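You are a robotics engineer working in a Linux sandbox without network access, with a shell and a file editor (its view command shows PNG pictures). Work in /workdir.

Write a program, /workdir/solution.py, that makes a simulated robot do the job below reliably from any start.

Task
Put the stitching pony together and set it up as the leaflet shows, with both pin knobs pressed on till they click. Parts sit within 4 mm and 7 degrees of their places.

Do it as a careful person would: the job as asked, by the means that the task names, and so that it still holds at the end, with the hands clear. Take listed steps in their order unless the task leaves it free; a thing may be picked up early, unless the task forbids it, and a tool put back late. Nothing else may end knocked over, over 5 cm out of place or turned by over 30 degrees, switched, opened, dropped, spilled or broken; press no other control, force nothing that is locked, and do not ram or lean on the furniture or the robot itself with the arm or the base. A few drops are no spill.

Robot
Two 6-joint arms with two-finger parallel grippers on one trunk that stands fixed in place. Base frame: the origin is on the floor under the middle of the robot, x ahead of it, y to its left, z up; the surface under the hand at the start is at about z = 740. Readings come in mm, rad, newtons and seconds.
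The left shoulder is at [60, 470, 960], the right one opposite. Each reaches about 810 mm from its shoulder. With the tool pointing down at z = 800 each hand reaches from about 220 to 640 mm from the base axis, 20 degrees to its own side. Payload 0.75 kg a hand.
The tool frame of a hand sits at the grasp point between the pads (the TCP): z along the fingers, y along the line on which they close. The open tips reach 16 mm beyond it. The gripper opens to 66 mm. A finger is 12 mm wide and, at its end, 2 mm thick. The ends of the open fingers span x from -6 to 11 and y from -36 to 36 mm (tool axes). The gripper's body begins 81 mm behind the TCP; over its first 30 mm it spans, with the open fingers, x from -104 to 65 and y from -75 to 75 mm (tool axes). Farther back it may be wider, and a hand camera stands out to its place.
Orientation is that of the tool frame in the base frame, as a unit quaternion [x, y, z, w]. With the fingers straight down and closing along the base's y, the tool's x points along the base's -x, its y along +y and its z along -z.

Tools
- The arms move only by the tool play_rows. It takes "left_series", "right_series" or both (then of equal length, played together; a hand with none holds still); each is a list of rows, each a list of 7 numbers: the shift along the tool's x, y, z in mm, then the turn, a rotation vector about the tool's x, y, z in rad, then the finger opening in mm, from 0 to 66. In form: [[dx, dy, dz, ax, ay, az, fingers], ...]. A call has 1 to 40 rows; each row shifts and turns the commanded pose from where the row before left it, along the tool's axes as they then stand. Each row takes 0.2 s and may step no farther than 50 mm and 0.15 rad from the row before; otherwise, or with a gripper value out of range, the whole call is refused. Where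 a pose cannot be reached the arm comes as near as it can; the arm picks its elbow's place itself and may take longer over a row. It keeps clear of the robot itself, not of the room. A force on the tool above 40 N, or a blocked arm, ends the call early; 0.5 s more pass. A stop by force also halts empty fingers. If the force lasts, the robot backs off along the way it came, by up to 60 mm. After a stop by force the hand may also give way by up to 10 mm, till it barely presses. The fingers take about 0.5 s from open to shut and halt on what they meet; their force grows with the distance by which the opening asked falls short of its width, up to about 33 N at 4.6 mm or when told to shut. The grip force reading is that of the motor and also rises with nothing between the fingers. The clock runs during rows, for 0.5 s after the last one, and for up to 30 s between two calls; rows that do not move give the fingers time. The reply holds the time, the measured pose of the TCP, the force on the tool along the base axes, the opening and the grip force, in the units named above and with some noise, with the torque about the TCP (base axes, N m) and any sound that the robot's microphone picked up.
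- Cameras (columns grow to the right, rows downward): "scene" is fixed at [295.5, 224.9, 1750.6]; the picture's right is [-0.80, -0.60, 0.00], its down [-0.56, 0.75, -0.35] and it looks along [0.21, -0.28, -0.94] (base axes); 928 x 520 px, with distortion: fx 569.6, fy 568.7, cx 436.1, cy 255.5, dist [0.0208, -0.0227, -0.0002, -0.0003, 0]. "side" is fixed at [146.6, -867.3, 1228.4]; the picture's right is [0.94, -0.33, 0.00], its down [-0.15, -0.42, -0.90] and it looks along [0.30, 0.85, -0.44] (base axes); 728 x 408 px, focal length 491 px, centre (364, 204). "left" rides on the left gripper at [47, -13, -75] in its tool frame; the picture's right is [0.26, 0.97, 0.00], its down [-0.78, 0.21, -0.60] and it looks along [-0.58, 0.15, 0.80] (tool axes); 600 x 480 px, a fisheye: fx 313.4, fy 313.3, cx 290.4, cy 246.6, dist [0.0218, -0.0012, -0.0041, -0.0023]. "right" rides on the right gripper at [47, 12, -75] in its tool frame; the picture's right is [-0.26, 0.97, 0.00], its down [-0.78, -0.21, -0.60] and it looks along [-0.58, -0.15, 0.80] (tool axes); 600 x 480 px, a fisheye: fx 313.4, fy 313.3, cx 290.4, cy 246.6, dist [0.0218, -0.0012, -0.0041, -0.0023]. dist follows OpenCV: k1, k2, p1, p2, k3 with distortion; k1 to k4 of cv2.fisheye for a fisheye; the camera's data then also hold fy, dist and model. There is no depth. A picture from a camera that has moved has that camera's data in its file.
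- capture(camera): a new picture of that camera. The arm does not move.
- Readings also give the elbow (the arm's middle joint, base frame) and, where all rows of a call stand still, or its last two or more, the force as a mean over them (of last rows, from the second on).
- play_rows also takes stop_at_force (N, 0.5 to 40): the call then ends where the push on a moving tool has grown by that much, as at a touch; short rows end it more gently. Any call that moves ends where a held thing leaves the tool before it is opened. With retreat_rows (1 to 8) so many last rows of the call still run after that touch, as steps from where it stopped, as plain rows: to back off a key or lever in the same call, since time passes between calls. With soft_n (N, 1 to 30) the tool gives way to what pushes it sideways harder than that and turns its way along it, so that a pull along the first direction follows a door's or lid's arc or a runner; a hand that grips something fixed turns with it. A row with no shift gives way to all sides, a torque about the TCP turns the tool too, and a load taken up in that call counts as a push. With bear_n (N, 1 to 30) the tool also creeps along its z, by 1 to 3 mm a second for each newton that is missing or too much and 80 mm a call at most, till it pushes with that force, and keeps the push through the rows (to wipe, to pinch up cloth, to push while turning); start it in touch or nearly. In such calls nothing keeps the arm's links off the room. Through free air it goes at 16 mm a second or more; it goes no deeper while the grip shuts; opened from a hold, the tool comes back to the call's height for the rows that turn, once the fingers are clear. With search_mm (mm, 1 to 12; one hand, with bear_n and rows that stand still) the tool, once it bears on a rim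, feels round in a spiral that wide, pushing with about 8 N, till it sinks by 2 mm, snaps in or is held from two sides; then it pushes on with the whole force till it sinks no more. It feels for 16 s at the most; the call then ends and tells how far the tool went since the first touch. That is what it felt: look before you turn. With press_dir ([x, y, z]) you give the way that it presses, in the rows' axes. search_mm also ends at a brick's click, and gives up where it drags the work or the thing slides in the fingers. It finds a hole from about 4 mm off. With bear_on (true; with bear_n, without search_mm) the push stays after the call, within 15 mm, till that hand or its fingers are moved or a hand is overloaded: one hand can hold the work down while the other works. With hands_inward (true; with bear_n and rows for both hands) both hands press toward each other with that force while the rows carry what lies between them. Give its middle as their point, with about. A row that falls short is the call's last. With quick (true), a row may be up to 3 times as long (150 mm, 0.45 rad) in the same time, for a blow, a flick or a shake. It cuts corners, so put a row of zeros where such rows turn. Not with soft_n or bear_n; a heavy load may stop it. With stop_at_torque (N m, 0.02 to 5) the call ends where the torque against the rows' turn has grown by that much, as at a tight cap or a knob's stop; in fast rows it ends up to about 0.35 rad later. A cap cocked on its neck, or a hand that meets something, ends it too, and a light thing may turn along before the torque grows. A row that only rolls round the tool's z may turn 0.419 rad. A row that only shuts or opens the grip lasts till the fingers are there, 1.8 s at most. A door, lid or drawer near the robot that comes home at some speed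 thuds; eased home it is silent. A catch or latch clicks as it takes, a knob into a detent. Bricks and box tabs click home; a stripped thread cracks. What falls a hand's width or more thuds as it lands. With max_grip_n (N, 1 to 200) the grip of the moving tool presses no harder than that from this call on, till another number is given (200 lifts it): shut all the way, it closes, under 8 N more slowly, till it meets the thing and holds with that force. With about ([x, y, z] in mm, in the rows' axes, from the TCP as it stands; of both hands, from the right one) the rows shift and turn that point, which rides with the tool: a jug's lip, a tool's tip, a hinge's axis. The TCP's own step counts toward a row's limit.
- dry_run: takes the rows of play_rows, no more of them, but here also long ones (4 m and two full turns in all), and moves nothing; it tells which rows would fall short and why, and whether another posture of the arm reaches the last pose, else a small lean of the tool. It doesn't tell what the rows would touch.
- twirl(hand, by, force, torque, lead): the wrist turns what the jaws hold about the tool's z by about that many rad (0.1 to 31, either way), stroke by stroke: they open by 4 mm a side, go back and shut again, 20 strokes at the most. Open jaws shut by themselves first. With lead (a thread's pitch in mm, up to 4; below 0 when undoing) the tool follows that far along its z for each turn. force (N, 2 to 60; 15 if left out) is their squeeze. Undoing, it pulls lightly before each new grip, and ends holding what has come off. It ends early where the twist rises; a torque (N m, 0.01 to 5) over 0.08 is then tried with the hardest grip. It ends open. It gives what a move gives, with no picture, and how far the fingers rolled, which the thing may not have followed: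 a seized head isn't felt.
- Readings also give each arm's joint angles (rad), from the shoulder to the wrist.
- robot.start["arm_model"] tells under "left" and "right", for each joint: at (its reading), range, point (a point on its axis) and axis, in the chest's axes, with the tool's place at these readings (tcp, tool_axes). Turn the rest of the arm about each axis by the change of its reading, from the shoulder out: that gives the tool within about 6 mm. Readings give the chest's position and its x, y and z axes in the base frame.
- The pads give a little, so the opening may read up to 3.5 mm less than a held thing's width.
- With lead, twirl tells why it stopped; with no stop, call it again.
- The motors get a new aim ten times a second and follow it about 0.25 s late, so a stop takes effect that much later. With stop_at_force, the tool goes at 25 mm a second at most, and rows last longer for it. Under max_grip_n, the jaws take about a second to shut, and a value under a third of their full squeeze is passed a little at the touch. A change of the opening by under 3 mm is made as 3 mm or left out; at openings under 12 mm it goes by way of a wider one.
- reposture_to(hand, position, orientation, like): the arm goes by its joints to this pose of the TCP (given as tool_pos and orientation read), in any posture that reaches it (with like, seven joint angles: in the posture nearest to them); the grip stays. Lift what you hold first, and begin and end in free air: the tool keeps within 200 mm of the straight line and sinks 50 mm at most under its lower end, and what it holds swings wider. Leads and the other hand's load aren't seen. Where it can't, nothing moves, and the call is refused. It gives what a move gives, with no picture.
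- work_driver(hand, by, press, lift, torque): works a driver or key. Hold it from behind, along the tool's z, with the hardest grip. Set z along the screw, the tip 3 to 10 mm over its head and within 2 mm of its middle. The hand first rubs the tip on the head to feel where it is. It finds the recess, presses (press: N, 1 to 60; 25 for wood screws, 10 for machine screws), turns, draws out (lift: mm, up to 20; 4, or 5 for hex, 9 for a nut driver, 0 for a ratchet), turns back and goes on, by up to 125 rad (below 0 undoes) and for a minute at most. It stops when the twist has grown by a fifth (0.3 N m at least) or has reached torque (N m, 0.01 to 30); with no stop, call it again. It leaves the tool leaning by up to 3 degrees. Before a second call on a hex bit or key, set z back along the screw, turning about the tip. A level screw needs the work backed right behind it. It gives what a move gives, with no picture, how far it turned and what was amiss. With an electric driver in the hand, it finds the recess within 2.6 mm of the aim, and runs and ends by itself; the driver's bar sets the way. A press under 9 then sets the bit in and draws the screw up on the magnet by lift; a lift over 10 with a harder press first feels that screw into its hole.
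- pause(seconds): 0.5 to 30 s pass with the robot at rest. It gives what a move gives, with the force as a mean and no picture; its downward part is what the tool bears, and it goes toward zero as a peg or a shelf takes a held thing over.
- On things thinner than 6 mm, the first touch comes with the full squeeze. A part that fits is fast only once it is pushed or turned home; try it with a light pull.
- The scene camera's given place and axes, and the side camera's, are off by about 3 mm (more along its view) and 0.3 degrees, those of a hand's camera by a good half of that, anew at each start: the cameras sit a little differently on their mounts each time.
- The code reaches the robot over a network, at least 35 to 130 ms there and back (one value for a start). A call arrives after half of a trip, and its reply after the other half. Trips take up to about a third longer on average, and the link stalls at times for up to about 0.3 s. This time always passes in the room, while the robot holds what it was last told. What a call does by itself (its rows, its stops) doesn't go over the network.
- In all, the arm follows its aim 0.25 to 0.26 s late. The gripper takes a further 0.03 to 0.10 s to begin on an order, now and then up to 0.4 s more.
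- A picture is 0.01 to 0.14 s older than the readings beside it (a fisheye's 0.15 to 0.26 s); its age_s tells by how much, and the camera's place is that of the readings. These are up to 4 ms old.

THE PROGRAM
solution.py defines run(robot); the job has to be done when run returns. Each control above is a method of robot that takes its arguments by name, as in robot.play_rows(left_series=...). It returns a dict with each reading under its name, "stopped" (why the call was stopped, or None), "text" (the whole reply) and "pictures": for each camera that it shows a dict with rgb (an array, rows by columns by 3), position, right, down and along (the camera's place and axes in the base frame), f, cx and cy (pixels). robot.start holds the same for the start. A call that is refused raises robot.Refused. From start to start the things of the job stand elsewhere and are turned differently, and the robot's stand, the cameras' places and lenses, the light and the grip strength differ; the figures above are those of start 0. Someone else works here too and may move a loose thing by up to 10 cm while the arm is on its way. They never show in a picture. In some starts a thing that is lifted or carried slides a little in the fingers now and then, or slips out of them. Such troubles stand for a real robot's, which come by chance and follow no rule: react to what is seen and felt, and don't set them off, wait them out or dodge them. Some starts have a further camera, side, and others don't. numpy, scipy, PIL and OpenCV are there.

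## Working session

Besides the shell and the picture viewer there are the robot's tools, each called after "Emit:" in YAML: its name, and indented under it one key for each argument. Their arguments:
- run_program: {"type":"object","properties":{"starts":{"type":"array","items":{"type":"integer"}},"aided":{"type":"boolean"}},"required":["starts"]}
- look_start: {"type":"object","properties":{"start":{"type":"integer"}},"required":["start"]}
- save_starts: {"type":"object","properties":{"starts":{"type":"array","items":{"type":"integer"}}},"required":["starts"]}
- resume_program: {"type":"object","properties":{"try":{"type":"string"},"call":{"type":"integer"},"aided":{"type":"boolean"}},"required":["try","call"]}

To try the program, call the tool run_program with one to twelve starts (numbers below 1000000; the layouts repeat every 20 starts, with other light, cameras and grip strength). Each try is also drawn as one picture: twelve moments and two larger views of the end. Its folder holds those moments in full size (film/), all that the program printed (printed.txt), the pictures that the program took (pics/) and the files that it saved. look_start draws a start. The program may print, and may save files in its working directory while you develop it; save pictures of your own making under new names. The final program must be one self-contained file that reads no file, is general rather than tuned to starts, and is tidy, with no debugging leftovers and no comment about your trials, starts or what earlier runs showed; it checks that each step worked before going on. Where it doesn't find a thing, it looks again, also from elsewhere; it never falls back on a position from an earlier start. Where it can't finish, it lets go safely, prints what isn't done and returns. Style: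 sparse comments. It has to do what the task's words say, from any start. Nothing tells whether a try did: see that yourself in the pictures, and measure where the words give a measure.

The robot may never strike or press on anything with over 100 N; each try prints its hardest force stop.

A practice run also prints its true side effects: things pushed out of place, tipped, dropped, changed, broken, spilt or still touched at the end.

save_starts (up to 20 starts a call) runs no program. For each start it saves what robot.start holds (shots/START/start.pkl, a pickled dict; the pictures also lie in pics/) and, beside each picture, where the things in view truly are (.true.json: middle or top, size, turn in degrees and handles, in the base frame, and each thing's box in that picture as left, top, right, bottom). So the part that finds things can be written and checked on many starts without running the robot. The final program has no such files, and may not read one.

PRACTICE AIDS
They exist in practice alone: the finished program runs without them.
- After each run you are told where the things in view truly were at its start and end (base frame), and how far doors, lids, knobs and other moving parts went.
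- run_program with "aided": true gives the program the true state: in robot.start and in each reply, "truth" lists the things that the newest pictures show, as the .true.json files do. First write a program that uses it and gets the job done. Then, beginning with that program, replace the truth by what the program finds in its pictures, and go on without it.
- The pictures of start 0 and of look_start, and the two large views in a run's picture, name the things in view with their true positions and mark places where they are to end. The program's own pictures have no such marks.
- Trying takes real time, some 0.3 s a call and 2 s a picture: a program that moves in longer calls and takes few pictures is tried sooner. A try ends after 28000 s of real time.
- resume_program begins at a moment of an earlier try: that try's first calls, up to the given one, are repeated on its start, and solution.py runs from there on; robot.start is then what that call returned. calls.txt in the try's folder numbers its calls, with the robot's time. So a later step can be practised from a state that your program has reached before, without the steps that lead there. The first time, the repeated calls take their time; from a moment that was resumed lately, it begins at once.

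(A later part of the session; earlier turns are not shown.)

View /workdir/runs/034_start54/film.png

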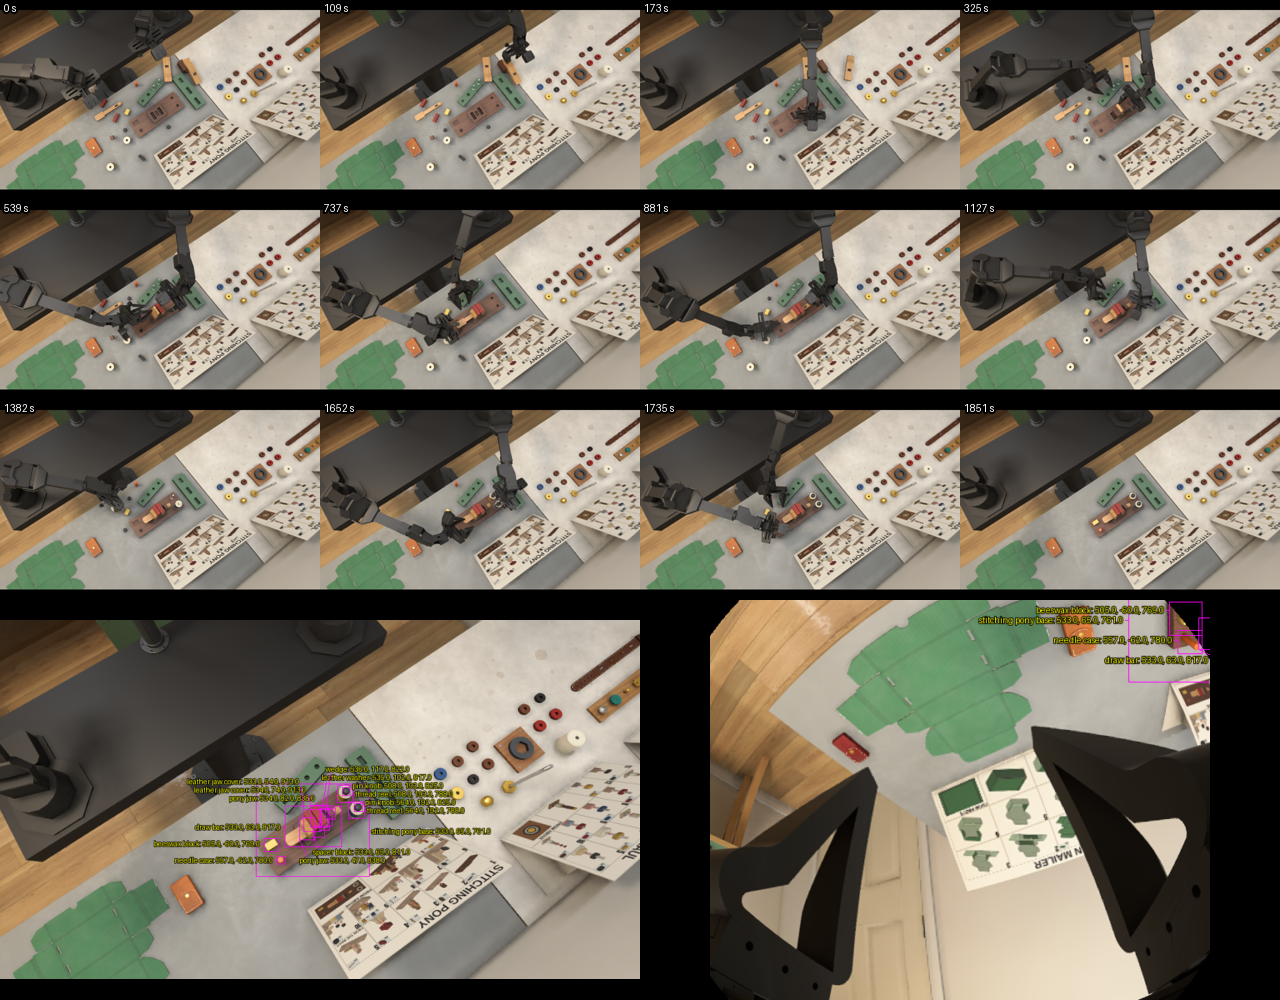

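```bash
cd /workdir; cat src/a_geom.py src/b_parts.py
```

```text
"""Assembles the stitching pony: model-based tracking of all parts, regrasp planning, compliant insertion."""
import functools
import itertools
import re

import cv2
import numpy as np
from scipy.sparse.csgraph import dijkstra
from scipy.spatial import ConvexHull, KDTree
from scipy.spatial.transform import Rotation

DEG = np.pi / 180
HANDS = ('left', 'right')
TABLE = 740.0
EX, EY, EZ = np.eye(3)


# ---------------------------------------------------------------- poses

def norm(v, axis=-1):
    return np.linalg.norm(v, axis=axis)


def unit(v):
    v = np.asarray(v, float)
    return v / (np.linalg.norm(v, axis=-1, keepdims=True) + 1e-12)


def skew(v):
    return np.array([[0, -v[2], v[1]], [v[2], 0, -v[0]], [-v[1], v[0], 0]], float)


def rot(v):
    return cv2.Rodrigues(np.asarray(v, float))[0]


def rotvec(R):
    return Rotation.from_matrix(R[:3, :3]).as_rotvec()


def angle(R):
    return np.arccos(np.clip((np.trace(R[:3, :3]) - 1) / 2, -1, 1))


def rx(a):
    return rot(EX * a)


def ry(a):
    c, s = np.cos(a), np.sin(a)
    return np.array([[c, 0, s], [0, 1, 0], [-s, 0, c]])


def rz(a):
    c, s = np.cos(a), np.sin(a)
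    return np.array([[c, -s, 0], [s, c, 0], [0, 0, 1]])


def turn_onto(a, b):
    """The smallest rotation that takes direction a to direction b."""
    a, b = unit(a), unit(b)
    c = np.cross(a, b)
    if norm(c) < 1e-9:
        return np.eye(3) if a @ b > 0 else rot(unit(np.cross(a, [.3, .5, .8])) * np.pi)
    return rot(unit(c) * np.arctan2(norm(c), a @ b))


def pose(p=(0, 0, 0), R=None):
    T = np.eye(4)
    T[:3, 3] = p
    if R is not None:
        T[:3, :3] = R
    return T


def inv(T):
    return pose(-T[:3, :3].T @ T[:3, 3], T[:3, :3].T)


def apply(T, P):
    return np.asarray(P, float) @ T[:3, :3].T + T[:3, 3]


def shifted(T, d):
    return pose(T[:3, 3] + d, T[:3, :3])


def nudge(T, d):
    """T moved by the shift d[:3] and the turn d[3:], both in its own axes."""
    return T @ pose(d[:3], rot(d[3:]))


def between(A, B):
    D = inv(A) @ B
    return np.r_[D[:3, 3], rotvec(D)]


def blend(A, B, t):
    return nudge(A, between(A, B) * t)


def adjoint(T):
    """Takes a small motion of frame T, in its own axes, to the same motion of the parent frame."""
    A = np.zeros((6, 6))
    A[:3, :3] = A[3:, 3:] = T[:3, :3]
    A[:3, 3:] = skew(T[:3, 3]) @ T[:3, :3]
    return A


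# ---------------------------------------------------------------- solids

class Piece:
    """A convex solid; without a material it is cut out of the others."""

    def __init__(self, verts, mat=None):
        self.verts, self.mat = np.array(verts, float), mat
        planes = []
        self.hull = ConvexHull(self.verts)
        for e in self.hull.equations:
            if not any(np.abs(e - q).max() < 1e-5 for q in planes):
                planes.append(e)
        self.planes = np.array(planes)
        on = np.abs(self.verts @ self.planes[:, :3].T + self.planes[:, 3]) < 1e-4
        shared = on.astype(int) @ on.T
        self.edges = [(i, j, *np.flatnonzero(on[i] & on[j])[:2]) for i, j in zip(*np.nonzero(np.triu(shared, 1) >= 2))]


def span(r):
    return (-r / 2, r / 2) if np.isscalar(r) else r


def box(x, y, z, mat=None):
    return Piece(list(itertools.product(span(x), span(y), span(z))), mat)


def stack(levels, mat=None, axis=2):
    """The hull of rectangles (height, extent, extent) set along an axis."""
    verts = [(a, b, h) for h, u, v in levels for a in span(u) for b in span(v)]
    return Piece(np.roll(verts, axis - 2, axis=1), mat)


def lathe(profile, mat=None, at=(0, 0), sides=28):
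    t = np.arange(sides) * 2 * np.pi / sides
    k = 2 / (1 + np.cos(np.pi / sides))
    return Piece([(at[0] + k * r * np.cos(a), at[1] + k * r * np.sin(a), z) for z, r in profile for a in t], mat)


def cylinder(r, z0, z1, mat=None, at=(0, 0)):
    return lathe([(z0, r), (z1, r)], mat, at)


class Shape:
    """Convex pieces less cut-outs, with points sampled along the edges that result."""

    def __init__(self, *pieces, step=1.5):
        self.pieces = pieces
        self.planes = np.vstack([p.planes for p in pieces])
        self.first = np.cumsum([0] + [len(p.planes) for p in pieces[:-1]])
        self.solid = np.array([p.mat is not None for p in pieces])
        self.mats = np.array([-1 if p.mat is None else p.mat for p in pieces])
        self.verts = np.vstack([p.verts for p in pieces if p.mat is not None])
        self.lo, self.hi = self.verts.min(0), self.verts.max(0)
        self.middle = (self.lo + self.hi) / 2
        self.radius = norm(self.verts - self.middle).max()
        self.hull = self.verts[ConvexHull(self.verts).vertices]
        self._sample_edges(step)
        self._sample_faces()

    def _sample_faces(self, count=1500):
        corners = np.vstack([p.verts[p.hull.simplices] for p in self.pieces])
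        normals = np.vstack([p.hull.equations[:, :3] * (-1 if p.mat is None else 1) for p in self.pieces])
        area = np.cumsum(norm(np.cross(corners[:, 1] - corners[:, 0], corners[:, 2] - corners[:, 0]))) / 2
        u = np.arange(count)[:, None] * [.8191725, .6710436, .5497005] % 1 + 1e-6
        k, r = np.searchsorted(area, u[:, 0] * area[-1] * .99999), np.sqrt(u[:, 1])
        P = (corners[k] * np.c_[1 - r, r * (1 - u[:, 2]), r * u[:, 2]][:, :, None]).sum(1)
        keep = (self.distance(P + .1 * normals[k]) > 0) & (self.distance(P - .1 * normals[k]) < 0)
        self.face, self.face_normal, self.area = P[keep], normals[k][keep], area[-1] * keep.mean()
        depth = self._depths(self.face - .1 * self.face_normal)
        self.face_mat = self.mats[np.where(self.solid, depth, np.inf).argmin(1)]
        self.centre = self.face.mean(0)

    def _sample_edges(self, step):
        rows = []
        for k, p in enumerate(self.pieces):
            sign = 1 if self.solid[k] else -1
            for e, (i, j, f, g) in enumerate(p.edges):
                a, b = p.verts[i], p.verts[j]
                n = max(1, int(norm(b - a) / step))
                for m in range(n):
                    t = (m + .5) / n
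                    rows.append([*(a + t * (b - a)), *unit(b - a), *(sign * p.planes[f, :3]), *(sign * p.planes[g, :3]),
                                 norm(b - a) / n, k, e, t])
        rows = np.array(rows)
        P, tangent, n1, n2 = np.split(rows[:, :12], 4, axis=1)
        around = (np.arange(24) + .37) * np.pi / 12
        ring = n1[:, None] * np.cos(around)[:, None] + np.cross(tangent, n1)[:, None] * np.sin(around)[:, None]
        inside = self.distance((P[:, None] + .05 * ring).reshape(-1, 3)).reshape(len(P), 24) < 0
        count = inside.sum(1)
        smooth = (n1 * n2).sum(1) > np.cos(20 * DEG)
        keep = (count > 0) & (count < 24) & (smooth | (count != 12))
        keep[keep] = np.isin(np.arange(keep.sum()), np.unique(P[keep].round(2), axis=0, return_index=True)[1])
        self.points, self.tangent, self.n1, self.n2 = P[keep], tangent[keep], n1[keep], n2[keep]
        self.origin, self.gap = rows[keep, 13:], rows[keep, 12]
        self.smooth = (smooth & (np.abs(count - 12) <= 2))[keep]
        self.outward = -unit((ring * inside[:, :, None]).sum(1))[keep]
        self.crease = np.abs(count[keep] - 12) * 15
        self.sharpness = np.cos(count[keep] * np.pi / 24)
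        self.hollow = count[keep] > 13
        self.rank = (np.arange(keep.sum()) * .6180339887) % 1
        skin = self.points[~self.hollow]
        self.skin = np.vstack([self.hull, skin[np.unique((skin / 3.5).round(), axis=0, return_index=True)[1]]])

    def _depths(self, P):
        return np.maximum.reduceat(P @ self.planes[:, :3].T + self.planes[:, 3], self.first, axis=1)

    def distance(self, P):
        """Signed distance of points from the solid; a lower bound near its edges."""
        d = self._depths(P)
        out = d[:, self.solid].min(1)
        return out if self.solid.all() else np.maximum(out, -d[:, ~self.solid].min(1) + 1e-3)

    def rests(self):
        """The poses, on a floor at height 0, in which it stays."""
        hull, found = ConvexHull(self.hull), []
        for e in hull.equations:
            if not any(T[2, :3] @ e[:3] < -.999 for T in found):
                T = pose((0, 0, -e[3]), turn_onto(e[:3], -EZ))
                foot, centre = apply(T, self.hull), apply(T, self.centre)
                foot = cv2.convexHull(np.float32(foot[foot[:, 2] < .02, :2]))
                if cv2.pointPolygonTest(foot, (float(centre[0]), float(centre[1])), True) > .03 * centre[2]:
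                    found.append(shifted(T, -centre * [1, 1, 0]))
        return found

    def cast(self, origin, dirs):
        """Range and material of the first hit along each ray; inf and -1 for a miss."""
        slope = (dirs @ self.planes[:, :3].T).astype(np.float32)
        slope[np.abs(slope) < 1e-7] = 1e-7
        t = -(self.planes[:, :3] @ origin + self.planes[:, 3]).astype(np.float32) / slope
        enter = np.maximum(np.maximum.reduceat(np.where(slope < 0, t, -1e6), self.first, axis=1), 0)
        leave = np.minimum.reduceat(np.where(slope > 0, t, 1e6), self.first, axis=1)
        hit = enter < leave
        if self.solid.all():
            depth = np.where(hit, enter, np.inf)
            k = depth.argmin(1)
            depth = depth.min(1)
            return depth, np.where(np.isfinite(depth), self.mats[k], -1)
        depth = np.where(hit, np.where(self.solid, enter, leave), np.inf)
        probe = depth[:, :, None] + .03
        within = (enter[:, None] < probe) & (probe < leave[:, None])
        depth[~within[:, :, self.solid].any(2) | within[:, :, ~self.solid].any(2)] = np.inf
        k, rays = depth.argmin(1), np.arange(len(dirs))
        mat = self.mats[(within[rays, k] & self.solid).argmax(1)]
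        depth = depth[rays, k]
        return depth, np.where(np.isfinite(depth), mat, -1)


def cast(bodies, origin, dirs):
    """Range, body number and material that rays meet first among (shape, pose) pairs."""
    depth, who, mat = np.full(len(dirs), np.inf), np.full(len(dirs), -1), np.full(len(dirs), -1)
    for k, (shape, T) in enumerate(bodies):
        to = apply(T, shape.middle) - origin
        reach = to @ to - shape.radius ** 2
        rays = np.flatnonzero(dirs @ to > np.sqrt(reach)) if reach > 0 else np.arange(len(dirs))
        if len(rays):
            d, m = shape.cast(apply(inv(T), origin), dirs[rays] @ T[:3, :3])
            nearer = d < depth[rays]
            rays = rays[nearer]
            depth[rays], who[rays], mat[rays] = d[nearer], k, m[nearer]
    return depth, who, mat


# ---------------------------------------------------------------- lenses

class Lens:
    def __init__(self, picture):
        self.f = np.array([picture['f'], picture.get('fy', picture['f'])], float)
        self.c = np.array([picture['cx'], picture['cy']], float)
        self.k = np.r_[np.array(picture.get('dist', ()), float), np.zeros(5)][:5]
        self.fisheye = picture.get('model') == 'fisheye'
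        self.size = np.array(picture['rgb'].shape[1::-1])
        u, v = np.arange(self.size[0]), np.arange(self.size[1])[:, None]
        self.field = (u > 1) & (u < self.size[0] - 2) & (v > 1) & (v < self.size[1] - 2)
        if self.fisheye:
            self.field &= np.hypot(u - self.c[0], v - self.c[1]) < self.f[0]

    def project(self, P):
        k, x, y, z = self.k.tolist(), P[..., 0], P[..., 1], P[..., 2]
        if self.fisheye:
            r = np.sqrt(x * x + y * y) + 1e-6
            a = np.minimum(np.arctan2(r, z), 1.45)
            s = a * a
            g = a * (1 + s * (k[0] + s * (k[1] + s * (k[2] + s * k[3])))) / r
            x, y = x * g, y * g
        else:
            x, y = x / np.maximum(z, 1.), y / np.maximum(z, 1.)
            s = np.minimum(x * x + y * y, 1.5)
            g = 1 + s * (k[0] + s * (k[1] + s * k[4])) + 2 * (k[2] * y + k[3] * x)
            x, y = x * g + k[3] * s, y * g + k[2] * s
        return np.stack([x * float(self.f[0]) + float(self.c[0]), y * float(self.f[1]) + float(self.c[1])], -1)

    def rays(self, pixels):
        k, m = self.k, (np.asarray(pixels, float).reshape(-1, 2) - self.c) / self.f
        if self.fisheye:
            r = a = np.minimum(norm(m), 1.35) + 1e-9
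            for _ in range(4):
                s = a * a
                a = r / (1 + s * (k[0] + s * (k[1] + s * (k[2] + s * k[3]))))
            return np.c_[unit(m) * np.sin(a)[:, None], np.cos(a)]
        P = np.c_[m, np.ones(len(m))]
        for _ in range(4):
            P[:, :2] += m - (self.project(P) - self.c) / self.f
        return unit(P)

    def sees(self, pixels, margin=3):
        ok = ((pixels >= margin) & (pixels < self.size - 1 - margin)).all(-1)
        return ok & (norm((pixels - self.c) / self.f) < 1.0) if self.fisheye else ok


def camera_pose(picture):
    u, _, vt = np.linalg.svd(np.array([picture['right'], picture['down'], picture['along']], float).T)
    return pose(picture['position'], u @ vt)
# ---------------------------------------------------------------- the kit

WALNUT, BEECH, RED, BLACK, STEEL, CREAM, BLUE, GOLD, ORANGE, YELLOW, GREEN, BENCH = range(12)

# Clouds of (r, b, g) = log of (red/green, blue/green, green) against the bench: mean, spread, slopes r:g, b:g, b:r.
COLOURS = {
    WALNUT: [((.32, -.23, -1.14), (.07, .04, .24), (-.01, .00, -.88)),
             ((.27, -.15, -.53), (.04, .03, .13), (-.10, -.01, -.84))],
    BEECH: [((.27, -.37, -.50), (.05, .05, .25), (-.05, -.02, -1.11)),
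            ((.22, -.30, .07), (.03, .04, .10), (-.07, .02, -.68)),
            ((.12, -.26, .09), (.07, .04, .09), (-.02, .00, -.31))],
    RED: [((.79, -.12, -1.48), (.12, .04, .19), (-.07, .03, -.23)),
          ((.77, -.08, -.80), (.09, .03, .12), (-.41, .01, -.27))],
    BLACK: [((.05, -.03, -1.44), (.04, .04, .22), (-.07, .02, -.35)),
            ((.02, .01, -.80), (.03, .03, .23), (-.05, .02, -.37))],
    CREAM: [((.00, -.04, .31), (.05, .04, .10), (.10, -.19, -.83))],
    BLUE: [((-.22, .34, -1.15), (.08, .04, .15), (.03, -.09, -.68))],
    GOLD: [((.27, -.91, -.63), (.03, .16, .14), (.06, -.09, -4.04))],
    ORANGE: [((.62, -.48, -.84), (.07, .06, .18), (.10, -.07, -1.58)),
             ((.49, -.38, -.24), (.10, .09, .13), (-.41, .19, -.77))],
    YELLOW: [((.19, -.64, -.41), (.03, .06, .21), (-.03, -.14, -1.25)),
             ((.06, -.45, .25), (.08, .07, .10), (.00, -.16, -1.40))],
    GREEN: [((-.19, -.19, -.73), (.06, .06, .28), (.07, .06, .49)),
            ((-.21, -.16, -.19), (.04, .03, .09), (.01, .00, .33))],
    BENCH: [((.01, -.01, -.48), (.06, .04, .23), (.06, -.06, -.88)),
            ((.00, .00, -.04), (.02, .02, .11), (.01, -.02, -.19))],
}


def about(middle, width):
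    return middle - width / 2, middle + width / 2


def grid(x, y, z):
    return np.array(list(itertools.product(np.atleast_1d(x), np.atleast_1d(y), np.atleast_1d(z))), float)


class Kind:
    """A sort of thing: its shape, the half turns that leave it the same, and pinches as (axis, width, middles)."""

    def __init__(self, name, shape, halves=(), pinches=(), turned=False, leans=False):
        self.name, self.shape, self.pinches, self.turned, self.leans = name, shape, pinches, turned, leans
        self.fixture = not pinches
        turns = [np.eye(3)] + [rot(axis * np.pi) for axis in halves]
        self.alike = np.array([self.about_middle(R) for R in turns])
        if turned:
            self.alike = np.array([S @ pose(R=rz(a)) for S in self.alike for a in np.arange(24) * np.pi / 12])
        self.mats = np.unique(shape.face_mat)
        self.rests = []
        for T in [pose(-shape.centre * [1, 1, 0])] + shape.rests():
            if all((S[:3, :3] @ T[2, :3]) @ U[2, :3] < .985 for U in self.rests for S in self.alike):
                self.rests.append(T)

    def about_middle(self, R):
        return pose(self.shape.middle - R @ self.shape.middle, R)

    def apart(self, A, B):
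        """Distance and angle between two poses, allowing for the symmetries."""
        D = inv(A) @ B @ self.alike
        cosine = D[:, 2, 2] if self.turned else (np.trace(D[:, :3, :3], axis1=1, axis2=2) - 1) / 2
        return norm(apply(A, self.shape.middle) - apply(B, self.shape.middle)), np.arccos(np.clip(cosine.max(), -1, 1))


def jaw_section(*corners):
    return Piece([(x, y, z) for x, z in corners for y in span(43.8)], BEECH)


def bar_handle():
    outline = [(31.5, 16.8)] + [(75.5 + 12 * np.sin(a), 4.8 + 12 * np.cos(a)) for a in np.linspace(0, np.pi / 2, 6)]
    return Piece([(x, side * y, z) for x, y in outline for side in (1, -1) for z in (.1, 13.9)], BEECH)


def reel(name, thread):
    shape = Shape(cylinder(19, 0, 3, CREAM), cylinder(17.8, 3, 46, thread), cylinder(19, 46, 49, CREAM),
                  cylinder(5.5, 0, 49))
    return Kind(name, shape, [EX], [(EY, 37, grid(0, 0, (24.5, 33))), (EZ, 49, grid(0, 10, 24.5))], turned=True)


BASE = Kind('base', Shape(
    box(320, 110, (1.5, 23.8), WALNUT), box(91.4, 71.7, (23.8, 41.6), WALNUT), box(15.5, 31.5, (28.5, 41.6)),
    *[box(about(x, 17.5), 45.5, (13.5, 41.6)) for x in (-24, 24)],
    *[cylinder(7.6, 7.5, 23.8, at=(-128, y)) for y in (-28, 28)],
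    cylinder(9.7, 7.5, 23.8, at=(126, 27)), box(about(126, 35.7), about(-26, 23.7), (16.6, 23.8))))
BASE_BY_MORTISES = Kind('base', BASE.shape, [], [(EX, 30.5, grid(0, (-10, 0, 10), (33, 37)))])
SPACER = Kind('spacer', Shape(
    box(31, 43.8, (12, 81.8), WALNUT), box(13.6, 29.7, (.2, 12), WALNUT), box(31, 22, about(48, 16.1))),
    [EZ], [(EY, 43.8, grid((-7, 0, 7), 0, (30, 48, 68))), (EX, 31, grid(0, (-10, 0, 10), (26, 69)))], leans=True)
JAW = Kind('jaw', Shape(
    jaw_section((-8, .6), (8, .6), (8, 112), (-8, 112)), jaw_section((8, 112), (-8, 112), (9, 142), (19.7, 142)),
    jaw_section((9, 142), (19.7, 142), (9, 167.3), (19.7, 167.3)), box(16, 21.9, about(64, 16))),
    [], [(EY, 43.8, np.vstack([grid(0, 0, (20, 45, 65, 85, 105)), [(7, 0, 127), (14.3, 0, 150)]])),
         (EX, 16, grid(0, (-12, 0, 12), (20, 42, 86, 102))), (EX, 10.7, grid(14.3, (-12, 0, 12), 155))], leans=True)
COVER = Kind('cover', Shape(box(18, 50.5, (0, 22.6), RED), box(12.6, 45.6, (0, 19.3))),
             [EZ], [(EY, 50.5, np.vstack([grid(0, 0, 12), grid((-4, 0, 4), 0, 17)])), (EX, 18, grid(0, (-14, 0, 14), (12, 18)))])
BAR = Kind('draw bar', Shape(
    bar_handle(), stack([(-87.5, 13.7, about(7, 8.4)), (-80.9, 19.8, (0, 14)), (31.5, 19.8, (0, 14))], BEECH, axis=0),
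    box((-63.8, -44.3), 9, (0, 14))),
    [EX], [(EY, 33.6, grid((42, 56, 70), 0, 7)), (EY, 19.8, grid((-25, 0, 20), 0, 7)),
           (EZ, 13.8, grid((45, 72), (-8, 0, 8), 7))])
WASHER = Kind('washer', Shape(box(11.8, 39.6, (0, 33.6), BLACK), box(11.8, 22.4, about(16.8, 16.3))),
              [EX, EY, EZ], [(EY, 39.6, grid((-2, 0), 0, (16.8, 24))), (EX, 11.8, grid(0, (-10, 0, 10), 29)),
                             (EZ, 33.6, grid(0, (0, 10), 16.8))])
WEDGE = Kind('wedge', Shape(box(16.8, 19.6, (30.2, 55.6), WALNUT), stack([(0, 9, 8), (30.2, 17.2, 8)], WALNUT)),
             [EZ], [(EY, 19.6, grid(0, 0, (41, 47))), (EX, 16.8, grid(0, 0, (41, 47)))])
PIN = Kind('reel pin', Shape(cylinder(7, 0, 16, STEEL), lathe([(16, 4.95), (75.8, 4.95), (77.3, 3.45)], STEEL)),
           [], [(EY, 9.9, grid(0, 0, (36, 50, 64)))], turned=True)
BLUE_REEL, GOLD_REEL = reel('blue reel', BLUE), reel('gold reel', GOLD)
KNOB = Kind('knob', Shape(lathe([(0, 10.45), (12.7, 10.45), (16.4, 8.3), (18, 2)], BLACK), cylinder(5.2, 0, 11)),
            [], [(EY, 20.9, grid(0, 0, (8, 11)))], turned=True)
NEEDLE_CASE = Kind('needle case', Shape(lathe([(0, 8.9), (59.8, 8.9), (62, 7.5)], ORANGE)),
                   [], [(EY, 17.8, grid(0, 0, (34, 48)))], turned=True)
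WAX = Kind('beeswax', Shape(box(33.5, 21.5, (0, 23.4), YELLOW)),
           [EX, EY, EZ], [(EY, 21.5, grid(0, 0, (12, 17))), (EX, 33.5, grid(0, 0, (12, 17))),
                          (EZ, 23.4, grid(0, (0, 5), 11.7))])
RACK = Kind('rack', Shape(box(230, 71.7, (0, 24), GREEN),
                          *[box(about(x, w), 18.3, (7, 24)) for x, w in ((78, 46.3), (0, 46.3), (-78, 32.3))]))
TRAY = Kind('pin tray', Shape(box(190, 52, (0, 24), GREEN), box(about(72, 15.3), 9.7, (7, 24)),
                              *[cylinder(r, 7, 24, at=(x, 0)) for x, r in ((-72, 8), (-26, 8), (22, 10))]))
TRAY_PINS = (pose((-72, 0, 7)), pose((-26, 0, 7)))
UNKNOWN = Shape(cylinder(90, 0, 120, BLACK), step=8)
LEAFLET = Kind('leaflet', Shape(stack([(3, (0, 4), 420), (263, (147, 151), 420)], CREAM), step=4))


class Seat:
    """Where a part goes in its holder: it comes in over the travel against out, guided by its host, locked by its key."""

    def __init__(self, holder, kind, T, travel, host=None, out=EZ, force=9., straddle=0., shorts=()):
        self.holder, self.kind, self.T, self.travel, self.host, self.out = holder, kind, T, travel, host, unit(out)
        self.force, self.straddle, self.shorts, self.upright = force, straddle, shorts, self.out[2] > .9
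        self.thing, self.key, self.settled, self.clicked, self.troubles, self.mends = None, None, None, kind is not KNOB, 0, 0
        self.deep = max(travel / 2, travel - 12) if self.upright and kind is not WEDGE else travel - 3.5

    @property
    def locked(self):
        return self.clicked if self.kind is KNOB else self.key is not None and self.key.settled is not None

    @property
    def outward(self):
        return self.holder.pose[:3, :3] @ self.out

    @property
    def guide(self):
        return self.host.thing if self.host and self.host.thing else self.holder

    def place(self, s=0.):
        """The part's pose in the room when it still has s to go."""
        T = shifted(self.T, self.out * s)
        return self.guide.pose @ (T if self.guide is self.holder else inv(self.host.T) @ T)

    def gauge(self, T):
        """How far a part at T has to go, how far it is off to the side, and by what angle."""
        d = apply(T, self.kind.shape.middle) - apply(self.place(), self.kind.shape.middle)
        return d @ self.outward, norm(np.cross(d, self.outward)), self.kind.apart(self.place(), T)[1]


def leaflet_steps(base):
    seat = functools.partial(Seat, base)
    spacer = seat(SPACER, pose((0, 0, 29.6)), 12)
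    jaws = [seat(JAW, pose((-24, 0, 13.6)), 28), seat(JAW, pose((24, 0, 13.6), rz(np.pi)), 28)]
    covers = [seat(COVER, jaw.T @ pose((14.4, 0, 148.2)), 20, jaw) for jaw in jaws]
    bar = seat(BAR, pose((.8, 0, 70)), 119, out=EX, force=3, shorts=(20, 45, 70))
    washer = seat(WASHER, pose((-38.2, 0, 60.2)), 55, bar, -EX, 6, 31, (15, 30))
    wedge = seat(WEDGE, pose((-54, 0, 53.6)), 30, bar, (-.05, 0, 1), 27)
    pins = [seat(PIN, pose((-128, y, 8)), 16) for y in (28, -28)]
    reels = [seat(kind, pin.T @ pose(EZ * 16.3), 61, pin, straddle=22) for kind, pin in zip((BLUE_REEL, GOLD_REEL), pins)]
    knobs = [seat(KNOB, pin.T @ pose(EZ * 67.6), 10, pin) for pin in pins]
    for locked, key in zip([spacer, *jaws, bar, washer, *pins, *reels], [bar] * 3 + [wedge] * 2 + reels + knobs):
        locked.key = key
    return [[spacer], jaws, covers, [bar], [washer], [wedge], pins, reels, knobs,
            [seat(NEEDLE_CASE, pose((126, 27, 7.5)), 16.5), seat(WAX, pose((126, -26, 16.6)), 7.5)]]


def rack_seats(rack):
    return [Seat(rack, JAW, pose((x, 0, 6.4), rz(a * DEG)), 17) for x in (0, 78) for a in (90, -90)]
```

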